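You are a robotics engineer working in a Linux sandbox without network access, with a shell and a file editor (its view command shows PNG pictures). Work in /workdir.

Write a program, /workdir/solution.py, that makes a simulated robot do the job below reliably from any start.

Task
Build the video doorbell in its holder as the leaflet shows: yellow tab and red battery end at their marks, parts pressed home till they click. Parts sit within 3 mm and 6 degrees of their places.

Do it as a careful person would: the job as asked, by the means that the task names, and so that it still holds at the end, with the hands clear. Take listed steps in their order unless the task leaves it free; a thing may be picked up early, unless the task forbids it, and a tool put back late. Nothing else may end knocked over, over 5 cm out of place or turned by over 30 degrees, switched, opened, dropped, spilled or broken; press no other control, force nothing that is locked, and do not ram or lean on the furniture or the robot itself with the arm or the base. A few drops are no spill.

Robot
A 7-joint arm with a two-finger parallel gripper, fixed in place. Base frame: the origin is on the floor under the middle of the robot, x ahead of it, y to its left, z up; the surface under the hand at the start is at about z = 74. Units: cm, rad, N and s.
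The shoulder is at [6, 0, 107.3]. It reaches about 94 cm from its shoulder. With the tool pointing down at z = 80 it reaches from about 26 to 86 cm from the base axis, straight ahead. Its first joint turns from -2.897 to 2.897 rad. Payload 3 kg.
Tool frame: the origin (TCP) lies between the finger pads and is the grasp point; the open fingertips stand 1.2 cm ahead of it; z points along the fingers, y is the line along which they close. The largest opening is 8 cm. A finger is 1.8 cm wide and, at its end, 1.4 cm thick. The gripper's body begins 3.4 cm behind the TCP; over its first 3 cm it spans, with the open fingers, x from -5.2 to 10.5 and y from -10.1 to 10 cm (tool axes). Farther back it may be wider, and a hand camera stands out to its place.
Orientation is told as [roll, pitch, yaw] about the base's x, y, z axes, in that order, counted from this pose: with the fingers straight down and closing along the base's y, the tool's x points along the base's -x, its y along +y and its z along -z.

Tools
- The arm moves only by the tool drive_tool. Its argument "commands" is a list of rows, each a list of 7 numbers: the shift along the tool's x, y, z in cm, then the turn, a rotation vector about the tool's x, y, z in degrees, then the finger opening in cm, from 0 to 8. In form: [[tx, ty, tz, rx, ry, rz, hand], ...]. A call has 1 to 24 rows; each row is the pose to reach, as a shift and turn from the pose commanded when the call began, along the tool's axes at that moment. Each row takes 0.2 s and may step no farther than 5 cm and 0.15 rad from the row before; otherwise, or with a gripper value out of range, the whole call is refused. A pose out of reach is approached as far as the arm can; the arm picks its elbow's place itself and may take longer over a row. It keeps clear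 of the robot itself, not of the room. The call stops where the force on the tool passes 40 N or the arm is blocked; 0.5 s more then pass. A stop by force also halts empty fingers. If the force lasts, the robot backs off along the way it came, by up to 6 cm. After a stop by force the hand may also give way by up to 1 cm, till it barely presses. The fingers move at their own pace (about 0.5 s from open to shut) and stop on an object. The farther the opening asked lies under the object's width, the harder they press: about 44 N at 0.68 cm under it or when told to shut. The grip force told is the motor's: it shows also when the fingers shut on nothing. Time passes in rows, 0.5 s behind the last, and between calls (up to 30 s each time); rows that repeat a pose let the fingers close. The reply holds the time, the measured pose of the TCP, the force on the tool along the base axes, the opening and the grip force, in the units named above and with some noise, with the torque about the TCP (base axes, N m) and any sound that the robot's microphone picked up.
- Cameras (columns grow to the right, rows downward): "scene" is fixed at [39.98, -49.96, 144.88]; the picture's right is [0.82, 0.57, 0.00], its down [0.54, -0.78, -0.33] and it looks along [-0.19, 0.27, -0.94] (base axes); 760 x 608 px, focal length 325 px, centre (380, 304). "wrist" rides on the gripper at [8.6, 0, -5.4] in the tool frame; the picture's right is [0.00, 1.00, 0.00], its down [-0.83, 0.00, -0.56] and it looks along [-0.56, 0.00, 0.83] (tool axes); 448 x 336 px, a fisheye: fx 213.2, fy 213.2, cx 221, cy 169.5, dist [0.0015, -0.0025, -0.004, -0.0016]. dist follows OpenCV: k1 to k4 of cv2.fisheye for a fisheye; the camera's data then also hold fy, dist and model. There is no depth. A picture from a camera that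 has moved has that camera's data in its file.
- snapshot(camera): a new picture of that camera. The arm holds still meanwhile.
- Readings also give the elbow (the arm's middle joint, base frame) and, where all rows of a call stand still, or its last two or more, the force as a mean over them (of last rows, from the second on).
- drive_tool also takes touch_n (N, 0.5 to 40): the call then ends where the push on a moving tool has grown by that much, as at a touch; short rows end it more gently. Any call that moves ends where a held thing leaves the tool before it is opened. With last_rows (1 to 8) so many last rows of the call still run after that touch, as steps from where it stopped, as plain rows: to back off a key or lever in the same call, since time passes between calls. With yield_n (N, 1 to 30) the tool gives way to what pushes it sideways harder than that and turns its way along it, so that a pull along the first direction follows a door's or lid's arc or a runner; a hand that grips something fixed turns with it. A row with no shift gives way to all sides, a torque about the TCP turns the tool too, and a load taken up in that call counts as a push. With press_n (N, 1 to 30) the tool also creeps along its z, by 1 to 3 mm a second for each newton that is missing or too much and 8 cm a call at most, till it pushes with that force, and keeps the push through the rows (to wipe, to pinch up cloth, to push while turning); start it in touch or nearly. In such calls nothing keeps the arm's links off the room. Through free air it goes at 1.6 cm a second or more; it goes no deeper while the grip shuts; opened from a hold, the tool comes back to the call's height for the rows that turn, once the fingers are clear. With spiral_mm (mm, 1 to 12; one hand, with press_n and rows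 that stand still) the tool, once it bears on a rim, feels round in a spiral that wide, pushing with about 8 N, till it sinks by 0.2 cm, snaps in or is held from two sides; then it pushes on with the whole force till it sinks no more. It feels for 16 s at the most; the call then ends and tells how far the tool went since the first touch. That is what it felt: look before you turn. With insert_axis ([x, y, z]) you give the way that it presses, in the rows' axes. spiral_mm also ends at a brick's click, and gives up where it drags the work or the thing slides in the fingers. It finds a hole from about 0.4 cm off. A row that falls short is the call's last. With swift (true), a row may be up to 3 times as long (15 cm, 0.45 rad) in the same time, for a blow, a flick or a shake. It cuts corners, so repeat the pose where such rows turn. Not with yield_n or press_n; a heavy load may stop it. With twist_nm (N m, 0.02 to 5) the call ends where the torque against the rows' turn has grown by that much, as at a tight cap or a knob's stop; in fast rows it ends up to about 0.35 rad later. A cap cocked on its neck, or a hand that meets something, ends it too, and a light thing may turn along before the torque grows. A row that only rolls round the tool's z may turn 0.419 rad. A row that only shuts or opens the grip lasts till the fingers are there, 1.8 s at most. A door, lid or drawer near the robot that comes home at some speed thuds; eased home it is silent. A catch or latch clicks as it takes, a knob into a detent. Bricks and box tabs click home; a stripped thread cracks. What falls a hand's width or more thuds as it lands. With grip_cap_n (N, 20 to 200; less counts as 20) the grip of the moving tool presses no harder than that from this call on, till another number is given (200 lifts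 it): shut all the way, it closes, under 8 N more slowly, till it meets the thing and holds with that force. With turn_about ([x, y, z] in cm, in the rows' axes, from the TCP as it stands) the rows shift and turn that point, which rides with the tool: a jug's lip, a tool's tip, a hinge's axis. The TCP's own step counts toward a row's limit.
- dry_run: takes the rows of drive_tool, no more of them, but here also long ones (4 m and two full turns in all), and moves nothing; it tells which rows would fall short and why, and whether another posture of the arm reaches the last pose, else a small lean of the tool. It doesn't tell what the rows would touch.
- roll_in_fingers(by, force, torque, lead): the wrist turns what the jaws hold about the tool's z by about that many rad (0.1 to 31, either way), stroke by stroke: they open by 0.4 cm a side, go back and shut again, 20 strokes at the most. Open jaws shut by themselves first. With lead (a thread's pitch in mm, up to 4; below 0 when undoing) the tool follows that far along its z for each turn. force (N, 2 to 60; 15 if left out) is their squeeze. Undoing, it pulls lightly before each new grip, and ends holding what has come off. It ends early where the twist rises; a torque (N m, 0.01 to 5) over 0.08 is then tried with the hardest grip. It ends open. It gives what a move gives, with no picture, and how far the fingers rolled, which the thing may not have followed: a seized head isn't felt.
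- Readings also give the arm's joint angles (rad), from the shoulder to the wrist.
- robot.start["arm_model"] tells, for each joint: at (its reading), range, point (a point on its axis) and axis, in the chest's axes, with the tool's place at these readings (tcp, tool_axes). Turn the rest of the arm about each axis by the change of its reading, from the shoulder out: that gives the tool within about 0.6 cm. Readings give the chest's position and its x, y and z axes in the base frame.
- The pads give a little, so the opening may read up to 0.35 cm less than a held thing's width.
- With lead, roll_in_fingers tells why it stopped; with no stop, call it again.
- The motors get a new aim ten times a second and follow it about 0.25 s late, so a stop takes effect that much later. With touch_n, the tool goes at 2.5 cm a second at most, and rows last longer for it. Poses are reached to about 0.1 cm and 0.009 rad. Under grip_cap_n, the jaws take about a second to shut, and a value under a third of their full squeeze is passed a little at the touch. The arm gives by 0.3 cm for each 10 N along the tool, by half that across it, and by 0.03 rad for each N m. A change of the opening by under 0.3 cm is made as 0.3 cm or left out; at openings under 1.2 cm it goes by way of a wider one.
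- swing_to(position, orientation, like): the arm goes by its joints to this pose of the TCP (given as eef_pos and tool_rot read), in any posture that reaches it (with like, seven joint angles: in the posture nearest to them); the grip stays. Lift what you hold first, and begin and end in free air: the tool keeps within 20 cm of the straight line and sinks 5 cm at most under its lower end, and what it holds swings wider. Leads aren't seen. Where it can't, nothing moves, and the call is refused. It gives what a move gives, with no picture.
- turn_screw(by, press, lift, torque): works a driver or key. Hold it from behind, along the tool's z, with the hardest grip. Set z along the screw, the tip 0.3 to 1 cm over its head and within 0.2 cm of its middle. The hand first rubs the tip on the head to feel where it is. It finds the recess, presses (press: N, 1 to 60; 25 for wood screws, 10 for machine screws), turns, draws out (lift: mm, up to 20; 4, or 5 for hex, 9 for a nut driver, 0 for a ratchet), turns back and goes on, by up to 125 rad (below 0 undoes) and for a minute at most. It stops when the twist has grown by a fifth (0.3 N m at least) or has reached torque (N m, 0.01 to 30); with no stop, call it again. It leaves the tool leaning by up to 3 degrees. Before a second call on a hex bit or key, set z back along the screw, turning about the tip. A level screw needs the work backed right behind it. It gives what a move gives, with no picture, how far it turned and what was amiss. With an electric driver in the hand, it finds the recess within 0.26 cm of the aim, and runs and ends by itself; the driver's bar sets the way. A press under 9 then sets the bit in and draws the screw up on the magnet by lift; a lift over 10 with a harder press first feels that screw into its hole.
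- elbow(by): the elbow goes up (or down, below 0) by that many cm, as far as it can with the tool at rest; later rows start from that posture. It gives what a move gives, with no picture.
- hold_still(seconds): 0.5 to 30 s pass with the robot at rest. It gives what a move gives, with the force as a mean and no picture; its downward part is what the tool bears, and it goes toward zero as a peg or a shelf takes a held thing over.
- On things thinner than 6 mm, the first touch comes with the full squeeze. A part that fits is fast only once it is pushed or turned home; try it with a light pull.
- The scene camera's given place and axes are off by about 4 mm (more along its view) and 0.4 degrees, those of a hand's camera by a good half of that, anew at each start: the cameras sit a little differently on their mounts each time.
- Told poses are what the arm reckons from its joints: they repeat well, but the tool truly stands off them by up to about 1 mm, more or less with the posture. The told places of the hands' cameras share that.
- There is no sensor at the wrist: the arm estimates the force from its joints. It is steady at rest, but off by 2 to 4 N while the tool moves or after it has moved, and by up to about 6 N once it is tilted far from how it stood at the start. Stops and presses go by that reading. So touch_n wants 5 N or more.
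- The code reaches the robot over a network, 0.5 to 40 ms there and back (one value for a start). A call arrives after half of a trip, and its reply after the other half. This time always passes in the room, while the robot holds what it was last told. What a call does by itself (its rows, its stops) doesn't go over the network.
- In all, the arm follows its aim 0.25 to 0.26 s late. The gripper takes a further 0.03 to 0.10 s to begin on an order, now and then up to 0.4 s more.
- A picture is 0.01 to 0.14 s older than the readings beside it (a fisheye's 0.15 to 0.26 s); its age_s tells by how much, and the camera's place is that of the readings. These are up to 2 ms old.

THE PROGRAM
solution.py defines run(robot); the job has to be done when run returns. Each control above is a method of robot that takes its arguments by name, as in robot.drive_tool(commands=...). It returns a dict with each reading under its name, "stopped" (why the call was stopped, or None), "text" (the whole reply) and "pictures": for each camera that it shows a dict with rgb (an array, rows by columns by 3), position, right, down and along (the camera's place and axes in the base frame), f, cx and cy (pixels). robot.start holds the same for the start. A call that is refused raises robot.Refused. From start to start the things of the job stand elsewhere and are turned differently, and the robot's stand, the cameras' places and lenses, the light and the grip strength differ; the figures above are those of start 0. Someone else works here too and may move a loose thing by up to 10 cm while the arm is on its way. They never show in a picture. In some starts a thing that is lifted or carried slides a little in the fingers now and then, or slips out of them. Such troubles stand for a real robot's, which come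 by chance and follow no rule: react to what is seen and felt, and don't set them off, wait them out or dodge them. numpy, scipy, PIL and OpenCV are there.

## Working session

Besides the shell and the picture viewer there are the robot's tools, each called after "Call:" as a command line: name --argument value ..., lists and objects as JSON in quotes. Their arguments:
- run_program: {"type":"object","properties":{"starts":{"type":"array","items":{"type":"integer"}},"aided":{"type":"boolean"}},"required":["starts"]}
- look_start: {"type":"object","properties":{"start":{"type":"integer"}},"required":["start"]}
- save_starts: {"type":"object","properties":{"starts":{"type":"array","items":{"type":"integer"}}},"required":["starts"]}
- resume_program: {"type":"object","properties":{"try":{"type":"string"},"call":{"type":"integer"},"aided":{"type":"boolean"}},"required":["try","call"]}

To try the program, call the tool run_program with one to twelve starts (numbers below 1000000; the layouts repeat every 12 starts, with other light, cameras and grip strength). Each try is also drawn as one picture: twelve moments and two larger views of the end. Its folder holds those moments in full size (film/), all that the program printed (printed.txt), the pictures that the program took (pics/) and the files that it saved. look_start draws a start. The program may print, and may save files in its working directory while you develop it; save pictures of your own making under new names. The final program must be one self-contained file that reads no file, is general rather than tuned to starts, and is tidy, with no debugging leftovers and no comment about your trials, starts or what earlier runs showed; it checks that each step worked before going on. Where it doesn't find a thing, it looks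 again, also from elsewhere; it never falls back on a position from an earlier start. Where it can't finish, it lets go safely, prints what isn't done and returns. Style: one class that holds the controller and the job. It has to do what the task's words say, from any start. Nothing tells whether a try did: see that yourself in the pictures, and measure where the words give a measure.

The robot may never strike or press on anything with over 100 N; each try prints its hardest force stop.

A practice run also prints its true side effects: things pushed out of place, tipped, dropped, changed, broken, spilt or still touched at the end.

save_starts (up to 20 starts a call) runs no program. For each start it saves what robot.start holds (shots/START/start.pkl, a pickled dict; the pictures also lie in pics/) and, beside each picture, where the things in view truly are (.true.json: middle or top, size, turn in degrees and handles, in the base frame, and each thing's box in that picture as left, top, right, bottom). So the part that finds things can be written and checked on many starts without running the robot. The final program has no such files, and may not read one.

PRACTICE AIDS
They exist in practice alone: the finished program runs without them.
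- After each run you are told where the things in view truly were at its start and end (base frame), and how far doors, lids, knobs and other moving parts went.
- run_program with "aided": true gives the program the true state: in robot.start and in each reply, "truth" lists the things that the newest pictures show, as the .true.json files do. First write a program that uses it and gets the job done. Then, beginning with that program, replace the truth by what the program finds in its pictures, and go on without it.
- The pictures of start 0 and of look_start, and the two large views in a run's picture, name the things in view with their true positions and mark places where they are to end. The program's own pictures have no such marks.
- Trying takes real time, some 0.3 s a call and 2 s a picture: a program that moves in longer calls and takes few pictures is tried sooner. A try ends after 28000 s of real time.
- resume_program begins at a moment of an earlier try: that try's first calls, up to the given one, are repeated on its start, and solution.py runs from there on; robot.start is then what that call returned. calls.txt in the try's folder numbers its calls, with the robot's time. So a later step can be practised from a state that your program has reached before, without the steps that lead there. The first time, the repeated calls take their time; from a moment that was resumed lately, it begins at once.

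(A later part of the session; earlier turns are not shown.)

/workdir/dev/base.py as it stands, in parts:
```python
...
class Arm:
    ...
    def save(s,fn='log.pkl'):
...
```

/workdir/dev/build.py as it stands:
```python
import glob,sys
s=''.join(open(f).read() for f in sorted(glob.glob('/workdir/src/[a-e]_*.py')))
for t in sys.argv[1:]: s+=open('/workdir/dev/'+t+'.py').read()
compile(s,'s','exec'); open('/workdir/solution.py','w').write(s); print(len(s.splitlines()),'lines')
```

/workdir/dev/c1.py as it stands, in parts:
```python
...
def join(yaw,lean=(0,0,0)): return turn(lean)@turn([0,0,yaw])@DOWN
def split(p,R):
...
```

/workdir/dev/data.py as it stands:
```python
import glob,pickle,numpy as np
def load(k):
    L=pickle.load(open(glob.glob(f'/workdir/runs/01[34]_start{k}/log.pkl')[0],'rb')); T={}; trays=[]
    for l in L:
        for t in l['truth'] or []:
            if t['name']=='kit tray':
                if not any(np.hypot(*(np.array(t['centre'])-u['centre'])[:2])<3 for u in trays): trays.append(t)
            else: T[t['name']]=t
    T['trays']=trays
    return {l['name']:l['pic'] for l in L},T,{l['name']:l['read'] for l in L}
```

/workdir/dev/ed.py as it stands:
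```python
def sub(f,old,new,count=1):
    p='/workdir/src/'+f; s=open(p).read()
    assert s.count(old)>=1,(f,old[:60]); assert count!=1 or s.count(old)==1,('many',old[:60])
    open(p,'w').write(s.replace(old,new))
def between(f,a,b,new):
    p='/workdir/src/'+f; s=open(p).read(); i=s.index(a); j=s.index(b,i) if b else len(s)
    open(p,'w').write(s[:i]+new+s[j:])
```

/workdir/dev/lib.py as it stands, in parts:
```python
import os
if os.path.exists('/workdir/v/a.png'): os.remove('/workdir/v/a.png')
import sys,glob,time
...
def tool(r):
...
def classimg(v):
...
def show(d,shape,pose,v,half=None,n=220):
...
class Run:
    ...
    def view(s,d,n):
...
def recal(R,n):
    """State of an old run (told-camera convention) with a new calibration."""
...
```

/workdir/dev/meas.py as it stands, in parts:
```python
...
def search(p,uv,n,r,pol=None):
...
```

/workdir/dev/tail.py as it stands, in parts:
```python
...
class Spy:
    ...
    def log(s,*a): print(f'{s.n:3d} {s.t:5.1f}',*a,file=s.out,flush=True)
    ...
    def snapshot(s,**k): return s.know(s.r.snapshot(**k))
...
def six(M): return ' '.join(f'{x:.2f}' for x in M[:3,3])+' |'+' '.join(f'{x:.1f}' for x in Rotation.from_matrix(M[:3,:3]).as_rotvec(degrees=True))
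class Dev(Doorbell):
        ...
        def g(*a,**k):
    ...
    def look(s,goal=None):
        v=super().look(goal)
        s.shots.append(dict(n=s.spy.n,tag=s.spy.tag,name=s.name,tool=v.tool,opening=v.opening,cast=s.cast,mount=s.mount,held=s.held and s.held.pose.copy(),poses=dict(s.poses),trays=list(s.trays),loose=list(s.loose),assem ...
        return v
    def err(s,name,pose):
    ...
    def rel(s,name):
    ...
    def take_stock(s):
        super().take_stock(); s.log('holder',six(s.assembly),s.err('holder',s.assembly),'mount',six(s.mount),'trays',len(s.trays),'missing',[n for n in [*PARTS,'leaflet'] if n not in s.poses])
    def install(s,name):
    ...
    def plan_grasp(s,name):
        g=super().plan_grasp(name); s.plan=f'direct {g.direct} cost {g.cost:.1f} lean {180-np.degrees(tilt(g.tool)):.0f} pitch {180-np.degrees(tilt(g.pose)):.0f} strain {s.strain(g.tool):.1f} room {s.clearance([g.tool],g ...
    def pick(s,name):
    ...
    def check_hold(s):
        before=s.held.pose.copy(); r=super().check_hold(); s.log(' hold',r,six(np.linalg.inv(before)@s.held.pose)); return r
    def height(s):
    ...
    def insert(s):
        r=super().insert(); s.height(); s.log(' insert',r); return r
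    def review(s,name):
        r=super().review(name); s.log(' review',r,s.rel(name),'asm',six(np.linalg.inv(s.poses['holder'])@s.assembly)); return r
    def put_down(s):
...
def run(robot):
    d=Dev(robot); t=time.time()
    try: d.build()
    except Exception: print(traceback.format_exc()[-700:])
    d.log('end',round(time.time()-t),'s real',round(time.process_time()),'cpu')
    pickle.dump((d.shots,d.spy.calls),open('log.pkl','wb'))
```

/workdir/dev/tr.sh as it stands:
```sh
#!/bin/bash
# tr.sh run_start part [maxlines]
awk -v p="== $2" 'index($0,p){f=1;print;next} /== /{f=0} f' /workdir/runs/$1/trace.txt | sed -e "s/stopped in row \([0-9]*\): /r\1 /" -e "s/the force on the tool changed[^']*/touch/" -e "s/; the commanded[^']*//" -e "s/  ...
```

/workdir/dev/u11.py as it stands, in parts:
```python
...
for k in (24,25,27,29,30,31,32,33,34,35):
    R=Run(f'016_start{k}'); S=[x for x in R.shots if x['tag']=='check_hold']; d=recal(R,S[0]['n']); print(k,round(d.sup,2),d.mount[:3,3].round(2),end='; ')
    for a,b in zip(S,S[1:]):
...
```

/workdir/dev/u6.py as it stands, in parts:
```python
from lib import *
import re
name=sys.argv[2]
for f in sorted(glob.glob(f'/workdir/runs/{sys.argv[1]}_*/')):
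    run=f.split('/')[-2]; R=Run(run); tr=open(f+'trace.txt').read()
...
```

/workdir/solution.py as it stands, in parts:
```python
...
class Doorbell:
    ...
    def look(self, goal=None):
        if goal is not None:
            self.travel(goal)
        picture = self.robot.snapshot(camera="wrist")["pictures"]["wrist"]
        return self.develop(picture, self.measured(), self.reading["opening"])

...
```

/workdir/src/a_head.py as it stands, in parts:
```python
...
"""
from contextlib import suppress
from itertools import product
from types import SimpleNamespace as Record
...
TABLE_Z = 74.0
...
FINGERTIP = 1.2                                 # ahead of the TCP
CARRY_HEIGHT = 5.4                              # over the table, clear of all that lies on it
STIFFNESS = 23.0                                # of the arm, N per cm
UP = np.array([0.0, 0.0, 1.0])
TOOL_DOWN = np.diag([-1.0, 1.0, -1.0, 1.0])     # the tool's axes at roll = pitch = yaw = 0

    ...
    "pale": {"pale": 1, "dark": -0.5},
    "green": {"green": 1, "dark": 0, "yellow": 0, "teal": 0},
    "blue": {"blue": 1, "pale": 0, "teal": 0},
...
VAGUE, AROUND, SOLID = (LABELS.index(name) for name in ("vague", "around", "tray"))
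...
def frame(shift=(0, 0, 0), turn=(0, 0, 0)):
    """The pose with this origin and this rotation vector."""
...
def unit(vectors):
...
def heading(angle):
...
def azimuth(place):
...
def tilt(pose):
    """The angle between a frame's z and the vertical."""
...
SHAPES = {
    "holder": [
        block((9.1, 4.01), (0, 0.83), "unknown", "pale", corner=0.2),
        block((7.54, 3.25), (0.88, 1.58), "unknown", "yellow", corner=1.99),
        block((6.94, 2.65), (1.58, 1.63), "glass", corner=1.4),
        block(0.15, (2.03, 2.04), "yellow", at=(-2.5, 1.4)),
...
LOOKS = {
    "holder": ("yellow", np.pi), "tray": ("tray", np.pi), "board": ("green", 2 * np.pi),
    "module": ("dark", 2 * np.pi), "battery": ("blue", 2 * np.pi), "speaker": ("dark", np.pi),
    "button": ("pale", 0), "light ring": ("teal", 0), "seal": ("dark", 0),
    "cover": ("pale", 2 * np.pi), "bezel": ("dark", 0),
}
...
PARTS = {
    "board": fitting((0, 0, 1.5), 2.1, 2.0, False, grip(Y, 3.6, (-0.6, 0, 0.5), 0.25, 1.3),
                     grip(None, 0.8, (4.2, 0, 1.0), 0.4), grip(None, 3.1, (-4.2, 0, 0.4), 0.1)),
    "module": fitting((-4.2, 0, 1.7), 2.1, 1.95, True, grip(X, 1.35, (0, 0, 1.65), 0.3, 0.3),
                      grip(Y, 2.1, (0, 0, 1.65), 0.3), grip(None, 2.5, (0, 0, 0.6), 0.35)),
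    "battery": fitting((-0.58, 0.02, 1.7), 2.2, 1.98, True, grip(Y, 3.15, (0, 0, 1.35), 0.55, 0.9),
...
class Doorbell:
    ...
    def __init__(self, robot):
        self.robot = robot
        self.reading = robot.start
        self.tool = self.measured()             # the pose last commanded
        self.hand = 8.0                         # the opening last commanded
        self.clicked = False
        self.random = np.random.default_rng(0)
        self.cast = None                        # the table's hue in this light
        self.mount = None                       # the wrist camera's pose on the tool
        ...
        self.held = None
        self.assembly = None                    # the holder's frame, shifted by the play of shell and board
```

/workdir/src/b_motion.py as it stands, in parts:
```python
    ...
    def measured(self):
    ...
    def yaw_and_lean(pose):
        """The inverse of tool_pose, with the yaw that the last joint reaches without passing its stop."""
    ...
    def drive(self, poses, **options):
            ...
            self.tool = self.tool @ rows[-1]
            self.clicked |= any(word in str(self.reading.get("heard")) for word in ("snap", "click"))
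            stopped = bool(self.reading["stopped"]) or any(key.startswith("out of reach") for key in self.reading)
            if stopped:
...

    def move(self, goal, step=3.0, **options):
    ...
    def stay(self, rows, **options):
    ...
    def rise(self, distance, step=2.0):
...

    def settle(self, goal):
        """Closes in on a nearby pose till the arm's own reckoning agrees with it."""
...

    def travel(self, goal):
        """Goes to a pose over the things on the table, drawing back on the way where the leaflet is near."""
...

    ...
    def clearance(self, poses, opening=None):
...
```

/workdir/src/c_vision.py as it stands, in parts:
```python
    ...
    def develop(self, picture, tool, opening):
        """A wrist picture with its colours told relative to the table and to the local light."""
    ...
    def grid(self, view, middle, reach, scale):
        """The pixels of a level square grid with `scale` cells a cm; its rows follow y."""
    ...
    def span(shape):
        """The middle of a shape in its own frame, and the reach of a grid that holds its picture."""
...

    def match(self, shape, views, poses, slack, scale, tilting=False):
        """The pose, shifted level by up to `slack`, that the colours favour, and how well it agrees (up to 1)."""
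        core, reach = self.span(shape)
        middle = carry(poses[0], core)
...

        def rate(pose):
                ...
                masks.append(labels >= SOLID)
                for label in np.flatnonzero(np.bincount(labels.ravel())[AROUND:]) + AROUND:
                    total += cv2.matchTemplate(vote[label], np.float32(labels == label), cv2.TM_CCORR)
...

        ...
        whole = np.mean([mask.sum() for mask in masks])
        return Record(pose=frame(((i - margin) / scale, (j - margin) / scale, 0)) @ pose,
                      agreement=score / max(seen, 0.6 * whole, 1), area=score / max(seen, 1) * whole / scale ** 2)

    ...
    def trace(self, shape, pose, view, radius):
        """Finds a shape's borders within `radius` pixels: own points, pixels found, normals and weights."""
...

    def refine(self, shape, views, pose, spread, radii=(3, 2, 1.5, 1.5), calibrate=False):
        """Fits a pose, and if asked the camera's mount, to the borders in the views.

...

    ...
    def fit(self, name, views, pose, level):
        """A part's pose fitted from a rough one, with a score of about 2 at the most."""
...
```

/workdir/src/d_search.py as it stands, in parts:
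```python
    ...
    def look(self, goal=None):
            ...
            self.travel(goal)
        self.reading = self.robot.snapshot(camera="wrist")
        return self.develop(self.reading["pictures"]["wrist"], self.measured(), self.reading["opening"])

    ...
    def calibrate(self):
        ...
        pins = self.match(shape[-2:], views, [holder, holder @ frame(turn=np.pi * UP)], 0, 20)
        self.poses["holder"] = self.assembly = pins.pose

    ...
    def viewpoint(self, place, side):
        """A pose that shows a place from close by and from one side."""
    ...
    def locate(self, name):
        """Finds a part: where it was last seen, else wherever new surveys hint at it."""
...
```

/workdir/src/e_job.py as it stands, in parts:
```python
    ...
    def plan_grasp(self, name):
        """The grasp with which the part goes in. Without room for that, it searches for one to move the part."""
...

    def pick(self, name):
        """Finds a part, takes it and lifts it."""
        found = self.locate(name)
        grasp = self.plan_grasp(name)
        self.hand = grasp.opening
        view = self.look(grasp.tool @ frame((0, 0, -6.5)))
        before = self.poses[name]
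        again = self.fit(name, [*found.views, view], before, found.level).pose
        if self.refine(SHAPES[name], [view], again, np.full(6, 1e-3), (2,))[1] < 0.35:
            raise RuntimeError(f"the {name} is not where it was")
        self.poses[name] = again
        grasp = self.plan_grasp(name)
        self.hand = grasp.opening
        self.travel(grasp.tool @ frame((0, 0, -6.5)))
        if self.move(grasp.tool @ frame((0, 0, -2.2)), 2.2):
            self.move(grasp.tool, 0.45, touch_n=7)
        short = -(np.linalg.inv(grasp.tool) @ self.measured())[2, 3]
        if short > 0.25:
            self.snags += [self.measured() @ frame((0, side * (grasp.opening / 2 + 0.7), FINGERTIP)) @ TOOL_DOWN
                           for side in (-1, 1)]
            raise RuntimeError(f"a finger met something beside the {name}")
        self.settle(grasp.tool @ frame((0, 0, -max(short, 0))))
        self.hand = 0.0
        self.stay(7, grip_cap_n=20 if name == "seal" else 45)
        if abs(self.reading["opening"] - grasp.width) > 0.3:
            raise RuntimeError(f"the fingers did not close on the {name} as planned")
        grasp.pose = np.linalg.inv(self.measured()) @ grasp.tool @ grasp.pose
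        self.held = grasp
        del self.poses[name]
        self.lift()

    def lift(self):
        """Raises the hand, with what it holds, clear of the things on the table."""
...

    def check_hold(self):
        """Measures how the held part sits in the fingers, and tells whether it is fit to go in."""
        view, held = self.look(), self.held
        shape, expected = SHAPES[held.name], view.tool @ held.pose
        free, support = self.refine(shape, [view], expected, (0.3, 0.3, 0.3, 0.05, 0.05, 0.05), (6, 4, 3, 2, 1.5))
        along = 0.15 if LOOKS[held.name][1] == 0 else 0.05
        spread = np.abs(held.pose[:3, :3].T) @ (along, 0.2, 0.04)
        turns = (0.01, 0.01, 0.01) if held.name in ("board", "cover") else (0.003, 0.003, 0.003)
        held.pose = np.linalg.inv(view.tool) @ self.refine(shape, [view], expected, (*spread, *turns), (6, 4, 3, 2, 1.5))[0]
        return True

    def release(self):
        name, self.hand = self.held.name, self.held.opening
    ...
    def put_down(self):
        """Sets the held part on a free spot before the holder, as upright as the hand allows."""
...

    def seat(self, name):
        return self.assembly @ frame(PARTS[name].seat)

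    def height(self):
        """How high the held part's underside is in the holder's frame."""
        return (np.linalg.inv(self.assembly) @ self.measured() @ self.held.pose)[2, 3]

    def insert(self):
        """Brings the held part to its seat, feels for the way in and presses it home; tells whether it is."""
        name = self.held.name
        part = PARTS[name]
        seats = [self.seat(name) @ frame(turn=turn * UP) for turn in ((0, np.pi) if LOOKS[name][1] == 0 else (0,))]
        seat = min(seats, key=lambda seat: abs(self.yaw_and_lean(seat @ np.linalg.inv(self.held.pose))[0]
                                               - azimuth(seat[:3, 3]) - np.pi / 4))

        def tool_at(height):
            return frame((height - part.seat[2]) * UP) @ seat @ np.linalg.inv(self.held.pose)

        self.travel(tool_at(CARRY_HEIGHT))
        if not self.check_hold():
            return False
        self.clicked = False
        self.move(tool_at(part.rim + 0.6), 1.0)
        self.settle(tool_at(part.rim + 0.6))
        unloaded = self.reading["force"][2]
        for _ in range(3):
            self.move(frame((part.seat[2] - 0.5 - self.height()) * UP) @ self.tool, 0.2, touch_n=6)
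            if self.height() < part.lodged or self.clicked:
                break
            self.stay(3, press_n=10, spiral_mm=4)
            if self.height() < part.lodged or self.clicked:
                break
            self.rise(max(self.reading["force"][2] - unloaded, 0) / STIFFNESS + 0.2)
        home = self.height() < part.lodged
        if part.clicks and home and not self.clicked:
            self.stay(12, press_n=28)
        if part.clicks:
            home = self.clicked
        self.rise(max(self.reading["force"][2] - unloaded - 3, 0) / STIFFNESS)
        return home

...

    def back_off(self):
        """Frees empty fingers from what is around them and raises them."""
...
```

```bash
cd /workdir/dev; ./tr.sh 016_start35 module 20; cat > u12.py <<'E'
from lib import *
names=list(PARTS); O={n:[] for n in PARTS}; N={n:[] for n in PARTS}; ims=[]
def chk(d,name,V):
    seat=d.seat(name); p,s=d.refine(SHAPES[name],V,seat,(.2,.2,.2,.05,.05,.05),(3,2,1.5,1.5)); e=np.linalg.inv(seat)@p
    return p,s,d.match(SHAPES[name],V,[p],0,min(16,100/d.span(SHAPES[name])[1])).agreement,e
for k in (25,27,29,30,31,32,33,35):
    R=Run(f'016_start{k}'); S=[x for x in R.shots if x['tag']=='review']; d=recal(R,S[0]['n'])
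    VV={n:[R.view(d,x['n']) for x in S if x['name']==n] for n in names}
    for i,n in enumerate(names):
        p,s,a,e=chk(d,n,VV[n]); O[n].append([s,a,*e[:3,3],np.degrees(tilt(e)),np.degrees(np.arctan2(e[1,0],e[0,0]))])
        if k==27: ims+=[show(d,SHAPES[n],p,v,n=200) for v in VV[n][:1]]
        if i: p,s,a,e=chk(d,n,VV[names[i-1]]); N[n].append([s,a])
for n in names:
    o=np.array(O[n]); print(f'{n:10s} min',o.min(0).round(2),'max',o.max(0).round(2),'| absent',N[n] and np.max(N[n],0).round(2))
save('/workdir/v/a.png',grid(ims,5))
E
python u12.py
```

```text
 96 159.6 == module
100 164.6 inspect [55.4 52.2] score 1.63 level True z 0.14 tilt 0 [err 0.1 0.2 0.1 y-7 true tilt 0]
109 182.5 pick direct True cost 0.0 lean 0 pitch 0 strain 0.0 room 0.45 [err 0.1 0.2 0.1 y-6 true tilt 0] o 1.37
110 182.5 hold True -0.12 -0.01 0.01 |-0.0 0.0 -0.0
112 186.7 hold True -0.02 0.08 -0.05 |-0.0 -0.0 -0.0
117 192.8 at h 2.65 xy -0.01 0.01 F 2
118 194.6 call insert {'touch_n': 6} ['r6 touch'] F [-1. -1. 3.] z 4.75 o 1.30 
118 194.6 at h 2.14 xy -0.05 0.03 F 3
119 211.7 call insert {'press_n': 10, 'spiral_mm': 4} [] F [ 0. -0. 9.] z 4.49 o 1.30 
119 211.7 at h 1.88 xy 0.09 -0.07 F 9
120 214.6 call insert {'press_n': 28} ['snap'] F [-3. -4. 26.] z 4.36 o 1.30 
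121 215.7 at h 1.76 xy 0.02 -0.01 F 9
121 215.7 insert True
128 222.8 review True [true -4.1 0.0 z1.7 y2 t0] asm 0.00 -0.00 0.00 |0.0 0.0 -0.0
board      min [ 0.61 -0.21 -0.01  0.   -0.1   0.11 -0.4 ] max [0.7  0.45 0.19 0.08 0.09 2.54 0.29] | absent []
module     min [ 0.48  0.23 -0.06 -0.13 -0.03  0.31 -0.53] max [0.66 0.28 0.09 0.13 0.21 2.42 0.76] | absent [ 0.53 -0.34]
battery    min [ 0.77  0.37 -0.01 -0.1   0.03  0.24 -0.65] max [0.87 0.56 0.11 0.1  0.11 1.09 0.88] | absent [ 0.7  -1.22]
speaker    min [ 0.88 -1.34 -0.05 -0.14 -0.03  0.28 -0.76] max [ 0.97 -1.12  0.07  0.11  0.03  1.3   0.04] | absent [ 0.5  -1.89]
button     min [ 0.71 -0.27 -0.03  0.   -0.04  2.23 -0.27] max [ 0.82 -0.15  0.1   0.17  0.08  4.37  0.01] | absent [ 0.43 -1.31]
light ring min [ 0.63  0.09 -0.01 -0.04  0.02  1.42 -0.86] max [ 0.71  0.12  0.19  0.21  0.15  4.49 -0.21] | absent [ 0.59 -0.85]
seal       min [ 0.59  0.09 -0.14 -0.08 -0.07  1.14 -0.36] max [ 0.67  0.2   0.09  0.08 -0.01  2.54  0.1 ] | absent [ 0.52 -0.32]
cover      min [ 0.82  0.79 -0.06 -0.03 -0.04  0.13 -0.43] max [0.95 0.81 0.04 0.05 0.06 0.54 0.16] | absent [ 0.49 -0.7 ]
bezel      min [ 0.53  0.48 -0.04 -0.14 -0.06  0.16  0.05] max [ 0.7   0.55  0.05  0.03 -0.01  1.03  0.5 ] | absent [0.6  0.34]
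```

View /workdir/v/a.png

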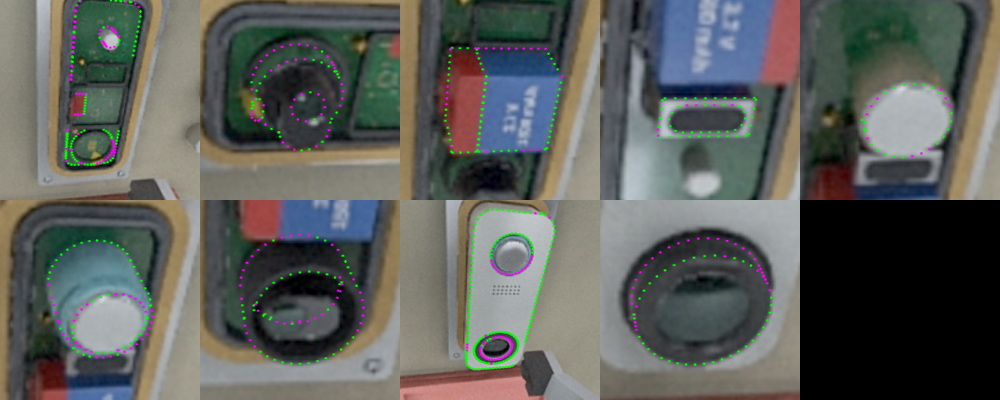

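```bash
cd /workdir/dev; python - <<'E'
from ed import *
sub('c_vision.py','''    def match(self, shape, views, poses, slack, scale, tilting=False):
        """The pose, shifted level by up to `slack`, that the colours favour, and how well it agrees (up to 1)."""
''','''    def match(self, shape, views, poses, slack, scale, tilting=False, first=AROUND):
        """The pose, shifted level by up to `slack`, that the colours favour, and how well it agrees (up to 1).

        Only the surfaces from the label `first` on have a say.
        """
''')
sub('c_vision.py','[AROUND:]) + AROUND:','[first:]) + first:')
sub('c_vision.py','''        return Record(pose=frame(((i - margin) / scale, (j - margin) / scale, 0)) @ pose,
                      agreement=score / max(seen, 0.6 * whole, 1), area=score / max(seen, 1) * whole / scale ** 2)''','''        return Record(pose=frame(((i - margin) / scale, (j - margin) / scale, 0)) @ pose,
                      agreement=score / max(seen, 0.6 * whole, 1))''')
E
grep -n "\.area" ../src/*; cat > u12.py <<'E'
from lib import *
names=list(PARTS); O={n:[] for n in PARTS}; N={n:[] for n in PARTS}; ims=[]
def chk(d,name,V):
    seat=d.seat(name); p,s=d.refine(SHAPES[name],V,seat,(.3,.3,.3,.1,.1,.1),(5,3,2,1.5,1.5)); e=np.linalg.inv(seat)@p
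    return p,s,d.match(SHAPES[name],V,[p],0,min(16,100/d.span(SHAPES[name])[1]),first=SOLID).agreement,e
for k in (24,25,27,29,30,31,32,33,34,35):
    R=Run(f'016_start{k}'); S=[x for x in R.shots if x['tag']=='review']; d=recal(R,S[0]['n'])
    VV={n:[R.view(d,x['n']) for x in S if x['name']==n] for n in names}
    for i,n in enumerate(names):
        if not VV[n]: continue
        p,s,a,e=chk(d,n,VV[n]); O[n].append([s,a,*e[:3,3],np.degrees(tilt(e)),np.degrees(np.arctan2(e[1,0],e[0,0]))])
        p,s,a,e=chk(d,n,VV[names[i-1]] if i else [R.view(d,x['n']) for x in R.shots if x['tag']=='calibrate'][3:5]); N[n].append([s,a])
for n in names:
    o=np.array(O[n]); print(f'{n:10s} min',o.min(0).round(2),'max',o.max(0).round(2),'| absent',N[n] and np.max(N[n],0).round(2))
E
python u12.py
```

```text
board      min [ 0.45  0.12  0.07 -0.02 -0.02  0.92 -1.32] max [0.7  0.79 0.24 0.12 0.33 6.58 0.26] | absent [ 0.54 -0.  ]
module     min [ 0.46  0.74 -0.06 -0.16 -0.07  0.52 -2.49] max [0.65 0.82 0.12 0.21 0.25 7.79 1.73] | absent [0.48 0.2 ]
battery    min [ 0.77  0.72 -0.01 -0.1   0.03  0.32 -0.85] max [0.86 0.91 0.11 0.1  0.11 1.79 1.  ] | absent [ 0.66 -0.82]
speaker    min [ 0.88  0.53 -0.06 -0.15 -0.03  0.29 -1.09] max [0.98 0.7  0.06 0.12 0.04 1.93 0.11] | absent [ 0.52 -0.2 ]
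button     min [ 0.72  0.89 -0.09 -0.04 -0.02  4.53 -0.96] max [ 0.82  0.92  0.06  0.16  0.08  6.46 -0.09] | absent [ 0.54 -0.2 ]
light ring min [ 0.64  0.5  -0.02 -0.04  0.04  1.95 -4.23] max [ 0.72  0.54  0.22  0.23  0.18  6.04 -1.25] | absent [ 0.6  -0.44]
seal       min [ 0.53  0.67 -0.15 -0.09 -0.06  0.6  -1.32] max [0.66 0.8  0.1  0.08 0.04 3.26 0.34] | absent [0.52 0.05]
cover      min [ 0.82  0.9  -0.06 -0.03 -0.04  0.13 -0.43] max [0.96 0.94 0.12 0.05 0.06 0.55 0.16] | absent [ 0.52 -0.56]
bezel      min [ 0.47  0.88  0.07 -0.16 -0.03  8.03 -2.62] max [ 0.57  0.91  0.21  0.04  0.06 12.5   1.22] | absent [0.68 0.78]
```

```bash
cd /workdir/dev; cat > u13.py <<'E'
from lib import *
ims=[]
for k in (24,25,27,29,30,31,32,33,34,35):
    R=Run(f'016_start{k}'); S=[x for x in R.shots if x['tag']=='review' and x['name']=='board']; d=recal(R,S[0]['n']); V=[R.view(d,x['n']) for x in S]
    seat=d.seat('board'); p,s=d.refine(SHAPES['board'],V,seat,(.2,.2,.2,.03,.03,.05),(3,2,1.5,1.5)); e=np.linalg.inv(seat)@p
    a=[round(float(d.match(SHAPES['board'],[v],[p],0,12,first=SOLID).agreement),2) for v in V]; print(k,a,round(s,2),e[:3,3].round(2),round(np.degrees(tilt(e)),1))
    if min(a)<.25 and len(ims)<6: v=V[int(np.argmin(a))]; ims+=[show(d,SHAPES['board'],p,v,n=300)]; v.raw=classimg(v); ims+=[show(d,SHAPES['board'],p,v,n=300)]
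save('/workdir/v/a.png',grid(ims,4))
E
python u13.py
```

```text
24 [0.82, 0.81] 0.7 [-0.02  0.01  0.07] 0.3
25 [0.3, 0.3] 0.69 [0.03 0.06 0.05] 0.5
27 [0.8, 0.78] 0.69 [0.12 0.07 0.09] 0.7
29 [0.8, 0.77] 0.69 [0.14 0.07 0.06] 1.9
30 [0.84, 0.82] 0.65 [0.06 0.06 0.03] 0.3
31 [0.25, 0.32] 0.69 [-0.01  0.08  0.02] 0.9
32 [0.26, 0.07] 0.67 [-0.01  0.03  0.03] 0.1
33 [0.78, 0.75] 0.67 [0.11 0.02 0.06] 0.8
34 [0.58, 0.14] 0.55 [0.01 0.04 0.03] 0.8
35 [0.39, 0.39] 0.6 [ 0.19  0.   -0.1 ] 1.0
```

View /workdir/v/a.png

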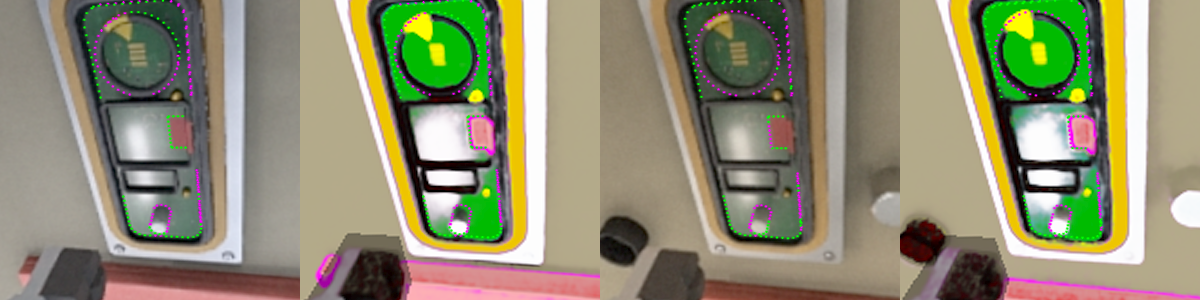

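```bash
cd /workdir/dev; python - <<'E'
from ed import *
sub('a_head.py','''"green": {"green": 1, "dark": 0, "yellow": 0, "teal": 0},''','''"green": {"green": 1, "dark": 0, "yellow": 0, "teal": 0, "pale": -0.1},''')
sub('a_head.py','''        self.assembly = None                    # the holder's frame, shifted by the play of shell and board
''','')
sub('a_head.py','''STIFFNESS = 23.0                                # of the arm, N per cm
''','''STIFFNESS = 23.0                                # of the arm, N per cm
SPREAD = 0.16                                   # how far a downward push bends the arm outward, per cm of its give
''')
sub('a_head.py','SPREAD = 0.16                                   #','BENDING = 0.16                                  #')
sub('d_search.py','self.poses["holder"] = self.assembly = pins.pose','self.poses["holder"] = pins.pose')
sub('b_motion.py','''            self.clicked |= any(word in str(self.reading.get("heard")) for word in ("snap", "click"))
''','''            for sound in re.findall("snap|click|pop", str(self.reading.get("heard"))):
                self.clicked = sound != "pop"
''')
sub('a_head.py','from contextlib import suppress\n','import re\nfrom contextlib import suppress\n')
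between('b_motion.py','    def settle(','    def travel(','')
between('e_job.py','    def pick(','    def lift(','''    def pick(self, name):
        """Finds a part, takes it and lifts it."""
        found = self.locate(name)
        grasp = self.plan_grasp(name)
        self.hand = grasp.opening
        view = self.look(grasp.tool @ frame((0, 0, -6.5)))
        pose = self.fit(name, [*found.views, view], self.poses[name], found.level).pose
        if self.refine(SHAPES[name], [view], pose, np.full(6, 1e-3), (2,))[1] < 0.35:
            raise RuntimeError(f"the {name} is not where it was")
        goal = pose @ np.linalg.inv(self.poses[name]) @ grasp.tool
        self.poses[name] = pose
        if self.move(goal @ frame((0, 0, -2.2)), 2.2):
            self.move(goal, 0.45, touch_n=7)
        miss = (np.linalg.inv(goal) @ self.measured())[:3, 3]
        if miss[2] < -0.25:
            self.snags += [self.measured() @ frame((0, side * (grasp.opening / 2 + 0.7), FINGERTIP)) @ TOOL_DOWN
                           for side in (-1, 1)]
            raise RuntimeError(f"a finger met something beside the {name}")
        self.hand = 0.0
        self.stay(7, grip_cap_n=20 if name == "seal" else 45)
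        opening = self.reading["opening"]
        if opening < 0.15 or abs(opening - grasp.width) > 0.3 + 2 * abs(grasp.twist):
            raise RuntimeError(f"the fingers did not close on the {name} as planned")
        miss = (np.linalg.inv(goal) @ self.measured())[:3, 3]
        grasp.pose, grasp.width = frame(-miss * (1, 0, 1)) @ grasp.pose, opening
        self.held = grasp
        del self.poses[name]
        self.lift()

''')
between('e_job.py','    def check_hold(','    def release(','''    def check_hold(self):
        """Measures how the held part sits in the fingers, where it may have slid down."""
        view, held = self.look(), self.held
        spread = np.r_[np.abs(held.pose[:3, :3].T) @ (0.04, 0.05, 0.15), 0.005, 0.005, 0.005]
        fits = []
        for slide in (0, 0.3, 0.6, 0.9):
            pose, support = self.refine(SHAPES[held.name], [view], view.tool @ frame((0, 0, slide)) @ held.pose, spread)
            fits.append((support - 0.08 * (slide > 0), pose))
        held.pose = np.linalg.inv(view.tool) @ max(fits, key=lambda fit: fit[0])[1]

''')
between('e_job.py','    def seat(','    def back_off(','''    def seat(self, name):
        return self.poses["holder"] @ frame(PARTS[name].seat)

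    def height(self):
        """How high the held part's underside is in the holder's frame."""
        return (np.linalg.inv(self.poses["holder"]) @ self.measured() @ self.held.pose)[2, 3]

    def insert(self):
        """Brings the held part to its seat, feels for the way in and presses it home."""
        name = self.held.name
        part = PARTS[name]
        seats = [self.seat(name) @ frame(turn=turn * UP) for turn in ((0,) if LOOKS[name][1] > np.pi else (0, np.pi))]
        seat = min(seats, key=lambda seat: abs(self.yaw_and_lean(seat @ np.linalg.inv(self.held.pose))[0]
                                               - azimuth(seat[:3, 3]) - np.pi / 4))
        push = -UP - BENDING * heading(azimuth(seat[:3, 3]))

        def tool_at(height):
            return frame((height - part.seat[2]) * UP) @ seat @ np.linalg.inv(self.held.pose)

        self.travel(tool_at(CARRY_HEIGHT))
        self.check_hold()
        self.clicked = False
        for _ in range(3):
            self.move(tool_at(part.rim + 1.0), 1.0)
            self.move(tool_at(part.rim + 0.4), 0.3)
            unloaded = self.reading["force"][2]
            self.move(tool_at(part.seat[2] - 0.5), 0.2, touch_n=6)
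            if self.height() > part.lodged and not self.clicked:
                self.stay(3, press_n=10, spiral_mm=4)
            if part.clicks and not self.clicked and self.height() < part.lodged + 0.25:
                self.stay(12, press_n=28, insert_axis=(unit(push) @ self.tool[:3, :3]).tolist())
            lodged = self.height() < part.lodged
            self.move(frame(-push * max(self.reading["force"][2] - unloaded - 4, 0) / STIFFNESS) @ self.tool)
            if self.clicked if part.clicks else lodged:
                return
            self.rise(part.rim + 0.6 - self.height(), 0.5)
        raise RuntimeError(f"the {name} did not go home")

    def review(self, name):
        """Makes sure that a part just fitted sits in its place; in doubt it looks again from elsewhere."""
        shape, seat, above = SHAPES[name], self.seat(name), self.tool.copy()
        above[2, 3] = TABLE_Z + 10
        self.hand = 8.0
        if PARTS[name].clicks and not self.clicked:
            raise RuntimeError(f"the {name} came loose")
        for stands in ([above @ frame((0, side, 0)) for side in (-4, 4)],
                       [self.viewpoint(seat[:3, 3], side) for side in (-5, 5)]):
            views = [self.look(stand) for stand in stands]
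            pose = self.refine(shape, views, seat, (0.2, 0.2, 0.2, 0.05, 0.05, 0.05))[0]
            agreement = self.match(shape, views, [pose], 0, min(16, 100 / self.span(shape)[1]), first=SOLID).agreement
            if agreement > 0.35 and np.linalg.norm((pose - seat)[:3, 3]) < 0.4 and tilt(pose) < 0.13:
                self.poses[name] = seat
                return
        raise RuntimeError(f"the {name} does not sit in its place")

    def install(self, name):
        """Fits one part. After a setback it is set down, sought anew and taken again."""
        for _ in range(8):
            try:
                if self.held:
                    self.put_down()
                self.pick(name)
                if self.held.direct:
                    self.insert()
                    self.release()
                    self.review(name)
                    self.loose.remove(name)
                    return
            except RuntimeError as setback:
                print(f"Setback: {setback}.")
                self.back_off()
        raise RuntimeError(f"the {name} would not go in")

''')
p='tail.py'; s=open(p).read()
s=s.replace("assembly=s.assembly,","assembly=s.poses.get('holder'),").replace("six(s.assembly),s.err('holder',s.assembly)","six(s.poses['holder']),s.err('holder',s.poses['holder'])")
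s=s.replace("room {s.clearance([g.tool],g.opening,name):.2f} '","room {g.room:.2f} kind {g.kind[0]} '")
s=s.replace("s.log(' hold',r,six(np.linalg.inv(before)@s.held.pose)); return r","s.log(' hold',' '.join('%.2f'%x for x in (s.held.pose-before)[:3,3]))")
s=s.replace("r=super().insert(); s.height(); s.log(' insert',r); return r","super().insert(); s.height(); s.log(' insert True')")
s=s.replace("""r=super().review(name); s.log(' review',r,s.rel(name),'asm',six(np.linalg.inv(s.poses['holder'])@s.assembly)); return r""","""s.revs=[]
        try: super().review(name)
        finally: s.log(' review',s.rel(name),s.revs); s.revs=None
    revs=None
    def match(s,shape,views,poses,*a,**k):
        r=super().match(shape,views,poses,*a,**k)
        if s.revs is not None: s.revs.append('agree %.2f '%r.agreement+six(np.linalg.inv(s.seat(s.name))@poses[0]))
        return r""")
s=s.replace("""    d.log('end',""","""    print('END',' '.join(n[:3]+d.rel(n)[5:-1].replace(' ',',') for n in PARTS) if 0 else '',end='')
    d.log('end',""").replace("""    print('END',' '.join(n[:3]+d.rel(n)[5:-1].replace(' ',',') for n in PARTS) if 0 else '',end='')\n""","")
open(p,'w').write(s)
E
python build.py tail; python u12.py 2>&1 | head -2
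```

```text
1232 lines
board      min [ 0.45  0.29  0.07 -0.02 -0.02  0.92 -1.32] max [0.7  0.79 0.24 0.12 0.33 6.58 0.26] | absent [0.54 0.02]
module     min [ 0.46  0.74 -0.06 -0.16 -0.07  0.52 -2.49] max [0.65 0.82 0.12 0.21 0.25 7.79 1.73] | absent [0.48 0.2 ]
```

Call:
run_program --starts '[26,34]' --aided true

```text
start 26: the program ran to its end; ended at 0 s after 1 calls; force stops 0; side effects: none; picture: runs/017_start26/film.png
truly, at the start (base frame, cm): doorbell board middle [60.7, 27.6, 74.7], turned 6.0 degrees; speaker middle [76.4, -3.0, 74.8], turned -131.0 degrees; light ring middle [68.4, -25.0, 75.2], turned 160.0 degrees; lens seal middle [75.5, -8.2, 74.8], turned -121.0 degrees; doorbell module middle [77.7, -20.0, 75.0], turned -106.0 degrees; battery middle [51.8, 10.4, 74.8], turned -19.0 degrees; bell button middle [57.8, -41.7, 75.7], turned 152.0 degrees; doorbell cover middle [54.1, -12.7, 75.2], turned 113.0 degrees; lens bezel middle [38.6, 9.7, 74.5], turned -150.0 degrees; kit tray middle [52.5, -36.1, 74.8], turned -98.0 degrees; doorbell shell middle [65.8, -12.0, 75.4], turned -90.0 degrees
truly, at the end (base frame, cm): doorbell board middle [60.7, 27.6, 74.7], turned 6.0 degrees; speaker middle [76.4, -3.0, 74.8], turned -131.0 degrees; light ring middle [68.4, -25.0, 75.2], turned 160.0 degrees; lens seal middle [75.5, -8.2, 74.8], turned -121.0 degrees; doorbell module middle [77.7, -20.0, 75.0], turned -106.0 degrees; battery middle [51.8, 10.4, 74.8], turned -19.0 degrees; bell button middle [57.8, -41.7, 75.7], turned 152.0 degrees; doorbell cover middle [54.1, -12.7, 75.2], turned 113.0 degrees; lens bezel middle [38.6, 9.7, 74.5], turned -150.0 degrees; kit tray middle [52.5, -36.1, 74.8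], turned -98.0 degrees; doorbell shell middle [65.8, -12.0, 75.4], turned -90.0 degrees
ion.py", line 850, in take_stock
    self.find_holder()
    ~~~~~~~~~~~~~~~~^^
  File "solution.py", line 813, in find_holder
    view = self.look(None if turn is None else tool_pose(place, azimuth(place) + turn))
  File "solution.py", line 1182, in look
    v=super().look(goal)
  File "solution.py", line 806, in look
    return self.develop(self.reading["pictures"]["wrist"], self.measured(), self.reading["opening"])
                                                           ~~~~~~~~~~~~~^^
  File "solution.py", line 280, in measured
    turn = Rotation.from_euler("xyz", self.reading["tool_rot"]).as_rotvec()
                                      ~~~~~~~~~~~~^^^^^^^^^^^^
KeyError: 'tool_rot'

start 34: the program ran to its end; ended at 0 s after 1 calls; force stops 0; side effects: none; picture: runs/017_start34/film.png
truly, at the start (base frame, cm): doorbell board middle [18.4, 55.1, 75.6], turned 160.0 degrees; speaker middle [39.2, 51.1, 74.8], turned 170.0 degrees; light ring middle [37.8, 41.7, 75.2], turned -76.0 degrees; lens seal middle [46.8, 31.9, 74.8], turned -21.0 degrees; doorbell module middle [51.8, 61.2, 75.0], turned 158.0 degrees; battery middle [24.7, 82.9, 74.8], turned 83.0 degrees; bell button middle [55.0, 47.0, 74.9], turned -171.0 degrees; doorbell cover middle [69.9, 32.9, 76.0], turned -48.0 degrees; lens bezel middle [31.3, 52.8, 75.3], turned -8.0 degrees; doorbell shell middle [47.9, 45.1, 75.4], turned -45.0 degrees; kit tray middle [30.6, 62.4, 74.8], turned -45.0 degrees
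truly, at the end (base frame, cm): doorbell board middle [18.4, 55.1, 75.6], turned 160.0 degrees; speaker middle [39.2, 51.1, 74.8], turned 170.0 degrees; light ring middle [37.8, 41.7, 75.2], turned -76.0 degrees; lens seal middle [46.8, 31.9, 74.8], turned -21.0 degrees; doorbell module middle [51.8, 61.2, 75.0], turned 158.0 degrees; battery middle [24.7, 82.9, 74.8], turned 83.0 degrees; bell button middle [55.0, 47.0, 74.9], turned -171.0 degrees; doorbell cover middle [69.9, 32.9, 76.0], turned -48.0 degrees; lens bezel middle [31.3, 52.8, 75.3], turned -8.0 degrees; doorbell shell middle [47.9, 45.1, 75.4], turned -45.0 degrees; kit tray middle [30.6, 62.4, 74.8], turned -45.0 degrees
ion.py", line 850, in take_stock
    self.find_holder()
    ~~~~~~~~~~~~~~~~^^
  File "solution.py", line 813, in find_holder
    view = self.look(None if turn is None else tool_pose(place, azimuth(place) + turn))
  File "solution.py", line 1182, in look
    v=super().look(goal)
  File "solution.py", line 806, in look
    return self.develop(self.reading["pictures"]["wrist"], self.measured(), self.reading["opening"])
                                                           ~~~~~~~~~~~~~^^
  File "solution.py", line 280, in measured
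    turn = Rotation.from_euler("xyz", self.reading["tool_rot"]).as_rotvec()
                                      ~~~~~~~~~~~~^^^^^^^^^^^^
KeyError: 'tool_rot'
```

```bash
cd /workdir/dev; python - <<'E'
from ed import *
sub('d_search.py','''        self.reading = self.robot.snapshot(camera="wrist")
        return self.develop(self.reading["pictures"]["wrist"], self.measured(), self.reading["opening"])''','''        picture = self.robot.snapshot(camera="wrist")["pictures"]["wrist"]
        return self.develop(picture, self.measured(), self.reading["opening"])''')
E
python build.py tail
cat > sm.py <<'E'
import sys,glob,re,numpy as np
from lib import *
for f in sorted(sum((glob.glob(f'/workdir/runs/{r}*/trace.txt') for r in sys.argv[1:]),[])):
    t=open(f).read(); o=[]
    for sec in t.split('== ')[1:]:
        name=sec.split('\n')[0]; ev=''
        for l in sec.split('\n'):
            if ' pick ' in l and '!!' not in l: ev+='D' if 'direct True' in l else 'n' if 'direct False' in l else '?'
            if '!!' in l: ev+='!'+('slip' if 'slipped' in l else 'close' if 'close' in l else 'snag' if 'met' in l else 'home' if 'home' in l else 'sit' if 'sit in' in l else 'room' if 'room' in l else 'moved' if 'where' in l else 'sight' if 'sight' in l else 'X')+' '
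            if 'call insert' in l: ev+='s' if 'spiral' in l else 'p' if 'press_n' in l else ''
            if "'pop'" in l: ev+='POP'
            m=re.search(r' hold (\S+) (\S+) (\S+)',l)
            if m and abs(float(m[3]))>.15: ev+=f'(z{m[3]})'
            if ' review ' in l and l.count('agree')>1: ev+='R2'
            if 'call survey' in l or 'call inspect' in l or 'call pick {}' in l or 'call review' in l or 'call release' in l: ev+='#'
        o.append(name[:3]+':'+ev)
    print(f.split('/')[-2],t.strip().split('\n')[-1].split()[1]+'s',' '.join(o))
E
```

```text
1232 lines
```

Call:
run_program --starts '[26,34,28,24]' --aided true

```text
start 26: the program ran to its end; ended at 517 s after 297 calls; force stops 0; side effects: none; picture: runs/018_start26/film.png
truly, at the start (base frame, cm): doorbell board middle [60.7, 27.6, 74.7], turned 6.0 degrees; speaker middle [76.4, -3.0, 74.8], turned -131.0 degrees; light ring middle [68.4, -25.0, 75.2], turned 160.0 degrees; lens seal middle [75.5, -8.2, 74.8], turned -121.0 degrees; doorbell module middle [77.7, -20.0, 75.0], turned -106.0 degrees; battery middle [51.8, 10.4, 74.8], turned -19.0 degrees; bell button middle [57.8, -41.7, 75.7], turned 152.0 degrees; doorbell cover middle [54.1, -12.7, 75.2], turned 113.0 degrees; lens bezel middle [38.6, 9.7, 74.5], turned -150.0 degrees; kit tray middle [52.5, -36.1, 74.8], turned -98.0 degrees; doorbell shell middle [65.8, -12.0, 75.4], turned -90.0 degrees
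truly, at the end (base frame, cm): doorbell board middle [54.4, -5.8, 75.9], turned -41.0 degrees; speaker middle [76.4, -3.0, 74.8], turned -131.0 degrees; light ring middle [68.4, -25.0, 75.2], turned 160.0 degrees; lens seal middle [75.5, -8.2, 74.8], turned -121.0 degrees; doorbell module middle [77.7, -20.0, 75.0], turned -106.0 degrees; battery middle [51.8, 10.4, 74.8], turned -19.0 degrees; bell button middle [57.8, -41.7, 75.7], turned 152.0 degrees; doorbell cover middle [53.5, -13.1, 75.2], turned 115.0 degrees; lens bezel middle [38.6, 9.7, 74.5], turned -150.0 degrees; doorbell shell middle [65.8, -12.0, 75.4], turned -90.0 degrees; kit tray middle [52.5, -36.1, 74.8], turned -98.0 degrees; kit tray middle [65.8, 12.5, 74.8], turned -90.0 degrees; leaflet middle [91.8, -8.3, 87.3], turned -90.0 degrees
Setback: the fingers did not close on the board as planned.
Setback: the fingers did not close on the board as planned.
Setback: the board is not in sight.
Setback: the board is not in sight.
Setback: the board is not in sight.
Stopped: the board would not go in. Not fitted: board, module, battery, speaker, button, light ring, seal, cover, bezel.

start 34: the program ran to its end; ended at 427 s after 253 calls; force stops 0; side effects: none; picture: runs/018_start34/film.png
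truly, at the start (base frame, cm): doorbell board middle [18.4, 55.1, 75.6], turned 160.0 degrees; speaker middle [39.2, 51.1, 74.8], turned 170.0 degrees; light ring middle [37.8, 41.7, 75.2], turned -76.0 degrees; lens seal middle [46.8, 31.9, 74.8], turned -21.0 degrees; doorbell module middle [51.8, 61.2, 75.0], turned 158.0 degrees; battery middle [24.7, 82.9, 74.8], turned 83.0 degrees; bell button middle [55.0, 47.0, 74.9], turned -171.0 degrees; doorbell cover middle [69.9, 32.9, 76.0], turned -48.0 degrees; lens bezel middle [31.3, 52.8, 75.3], turned -8.0 degrees; doorbell shell middle [47.9, 45.1, 75.4], turned -45.0 degrees; kit tray middle [30.6, 62.4, 74.8], turned -45.0 degrees
truly, at the end (base frame, cm): doorbell board middle [48.0, 45.2, 76.2], turned -45.0 degrees; speaker middle [49.0, 43.7, 76.7], turned -45.0 degrees; light ring middle [37.8, 41.7, 75.2], turned -76.0 degrees; lens seal middle [46.8, 31.9, 74.8], turned -21.0 degrees; doorbell module middle [45.0, 48.1, 76.7], turned -45.0 degrees; battery middle [47.6, 45.6, 76.6], turned -45.0 degrees; bell button middle [55.0, 47.0, 74.9], turned -171.0 degrees; doorbell cover middle [69.9, 32.9, 76.0], turned -48.0 degrees; lens bezel middle [31.3, 52.8, 75.3], turned -8.0 degrees; kit tray middle [30.6, 62.4, 74.8], turned -45.0 degrees; doorbell shell middle [48.0, 45.2, 75.4], turned -45.0 degrees
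Setback: the speaker did not go home.
Setback: the speaker does not sit in its place.
Setback: the arm was stopped on its way.
Setback: the arm was stopped on its way.
Setback: the arm was stopped on its way.
Setback: the arm was stopped on its way.
Setback: the arm was stopped on its way.
Stopped: the speaker would not go in. Not fitted: speaker, button, light ring, seal, cover, bezel.

start 28: the program ran to its end; ended at 467 s after 289 calls; force stops 0; side effects: none; picture: runs/018_start28/film.png
truly, at the start (base frame, cm): doorbell board middle [72.8, 50.5, 76.4], turned 174.0 degrees; speaker middle [62.2, 18.7, 74.8], turned -48.0 degrees; light ring middle [84.7, -17.1, 75.2], turned -129.0 degrees; lens seal middle [47.7, -20.3, 74.8], turned -66.0 degrees; doorbell module middle [82.8, 13.4, 75.0], turned 44.0 degrees; battery middle [65.0, 34.9, 75.6], turned -96.0 degrees; bell button middle [79.6, 18.0, 74.9], turned 9.0 degrees; doorbell cover middle [74.2, -11.8, 76.0], turned -93.0 degrees; lens bezel middle [60.3, 23.6, 74.5], turned 168.0 degrees; doorbell shell middle [70.8, 13.0, 75.4], turned -90.0 degrees; kit tray middle [70.5, -13.0, 74.8], turned -90.0 degrees
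truly, at the end (base frame, cm): light ring middle [70.7, 8.8, 76.9], turned -47.0 degrees; bell button middle [70.7, 8.7, 77.3], turned 67.0 degrees; doorbell cover middle [70.8, 13.0, 76.9], turned -90.0 degrees; lens bezel middle [70.8, 17.2, 78.4], turned -142.0 degrees; kit tray middle [64.6, 40.7, 74.8], turned -89.0 degrees; leaflet middle [99.2, 10.2, 87.3], turned -87.0 degrees; kit tray middle [70.5, -13.0, 74.8], turned -90.0 degrees
The doorbell is built.

start 24: the program ran to its end; ended at 622 s after 377 calls; force stops 1, the hardest at 40 N; side effects: none; picture: runs/018_start24/film.png
truly, at the start (base frame, cm): doorbell board middle [67.6, -28.6, 76.4], turned 134.0 degrees; speaker middle [55.1, -41.5, 75.6], turned -153.0 degrees; light ring middle [9.6, -70.4, 76.0], turned -91.0 degrees; lens seal middle [35.7, -39.2, 74.8], turned 79.0 degrees; doorbell module middle [26.6, -37.8, 75.0], turned 155.0 degrees; battery middle [27.2, -30.5, 74.8], turned 112.0 degrees; bell button middle [33.2, -57.6, 75.3], turned -71.0 degrees; doorbell cover middle [17.6, -63.1, 76.0], turned -137.0 degrees; lens bezel middle [68.3, -39.5, 74.5], turned -95.0 degrees; kit tray middle [14.2, -61.5, 74.8], turned -134.0 degrees
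truly, at the end (base frame, cm): light ring middle [35.0, -51.0, 76.9], turned 79.0 degrees; bell button middle [35.1, -50.9, 77.3], turned 137.0 degrees; doorbell cover middle [38.1, -48.0, 76.9], turned -135.0 degrees; lens bezel middle [41.0, -45.0, 78.4], turned 33.0 degrees; doorbell shell middle [38.1, -48.0, 75.4], turned -135.0 degrees; kit tray middle [55.3, -30.7, 74.8], turned -135.0 degrees; leaflet middle [55.0, -69.4, 87.3], turned -125.0 degrees; kit tray middle [14.2, -61.5, 74.8], turned -134.0 degrees
Setback: the speaker is not where it was.
Setback: the button did not go home.
Setback: the fingers did not close on the light ring as planned.
Setback: a finger met something beside the light ring.
Setback: the bezel did not go home.
The doorbell is built.
```

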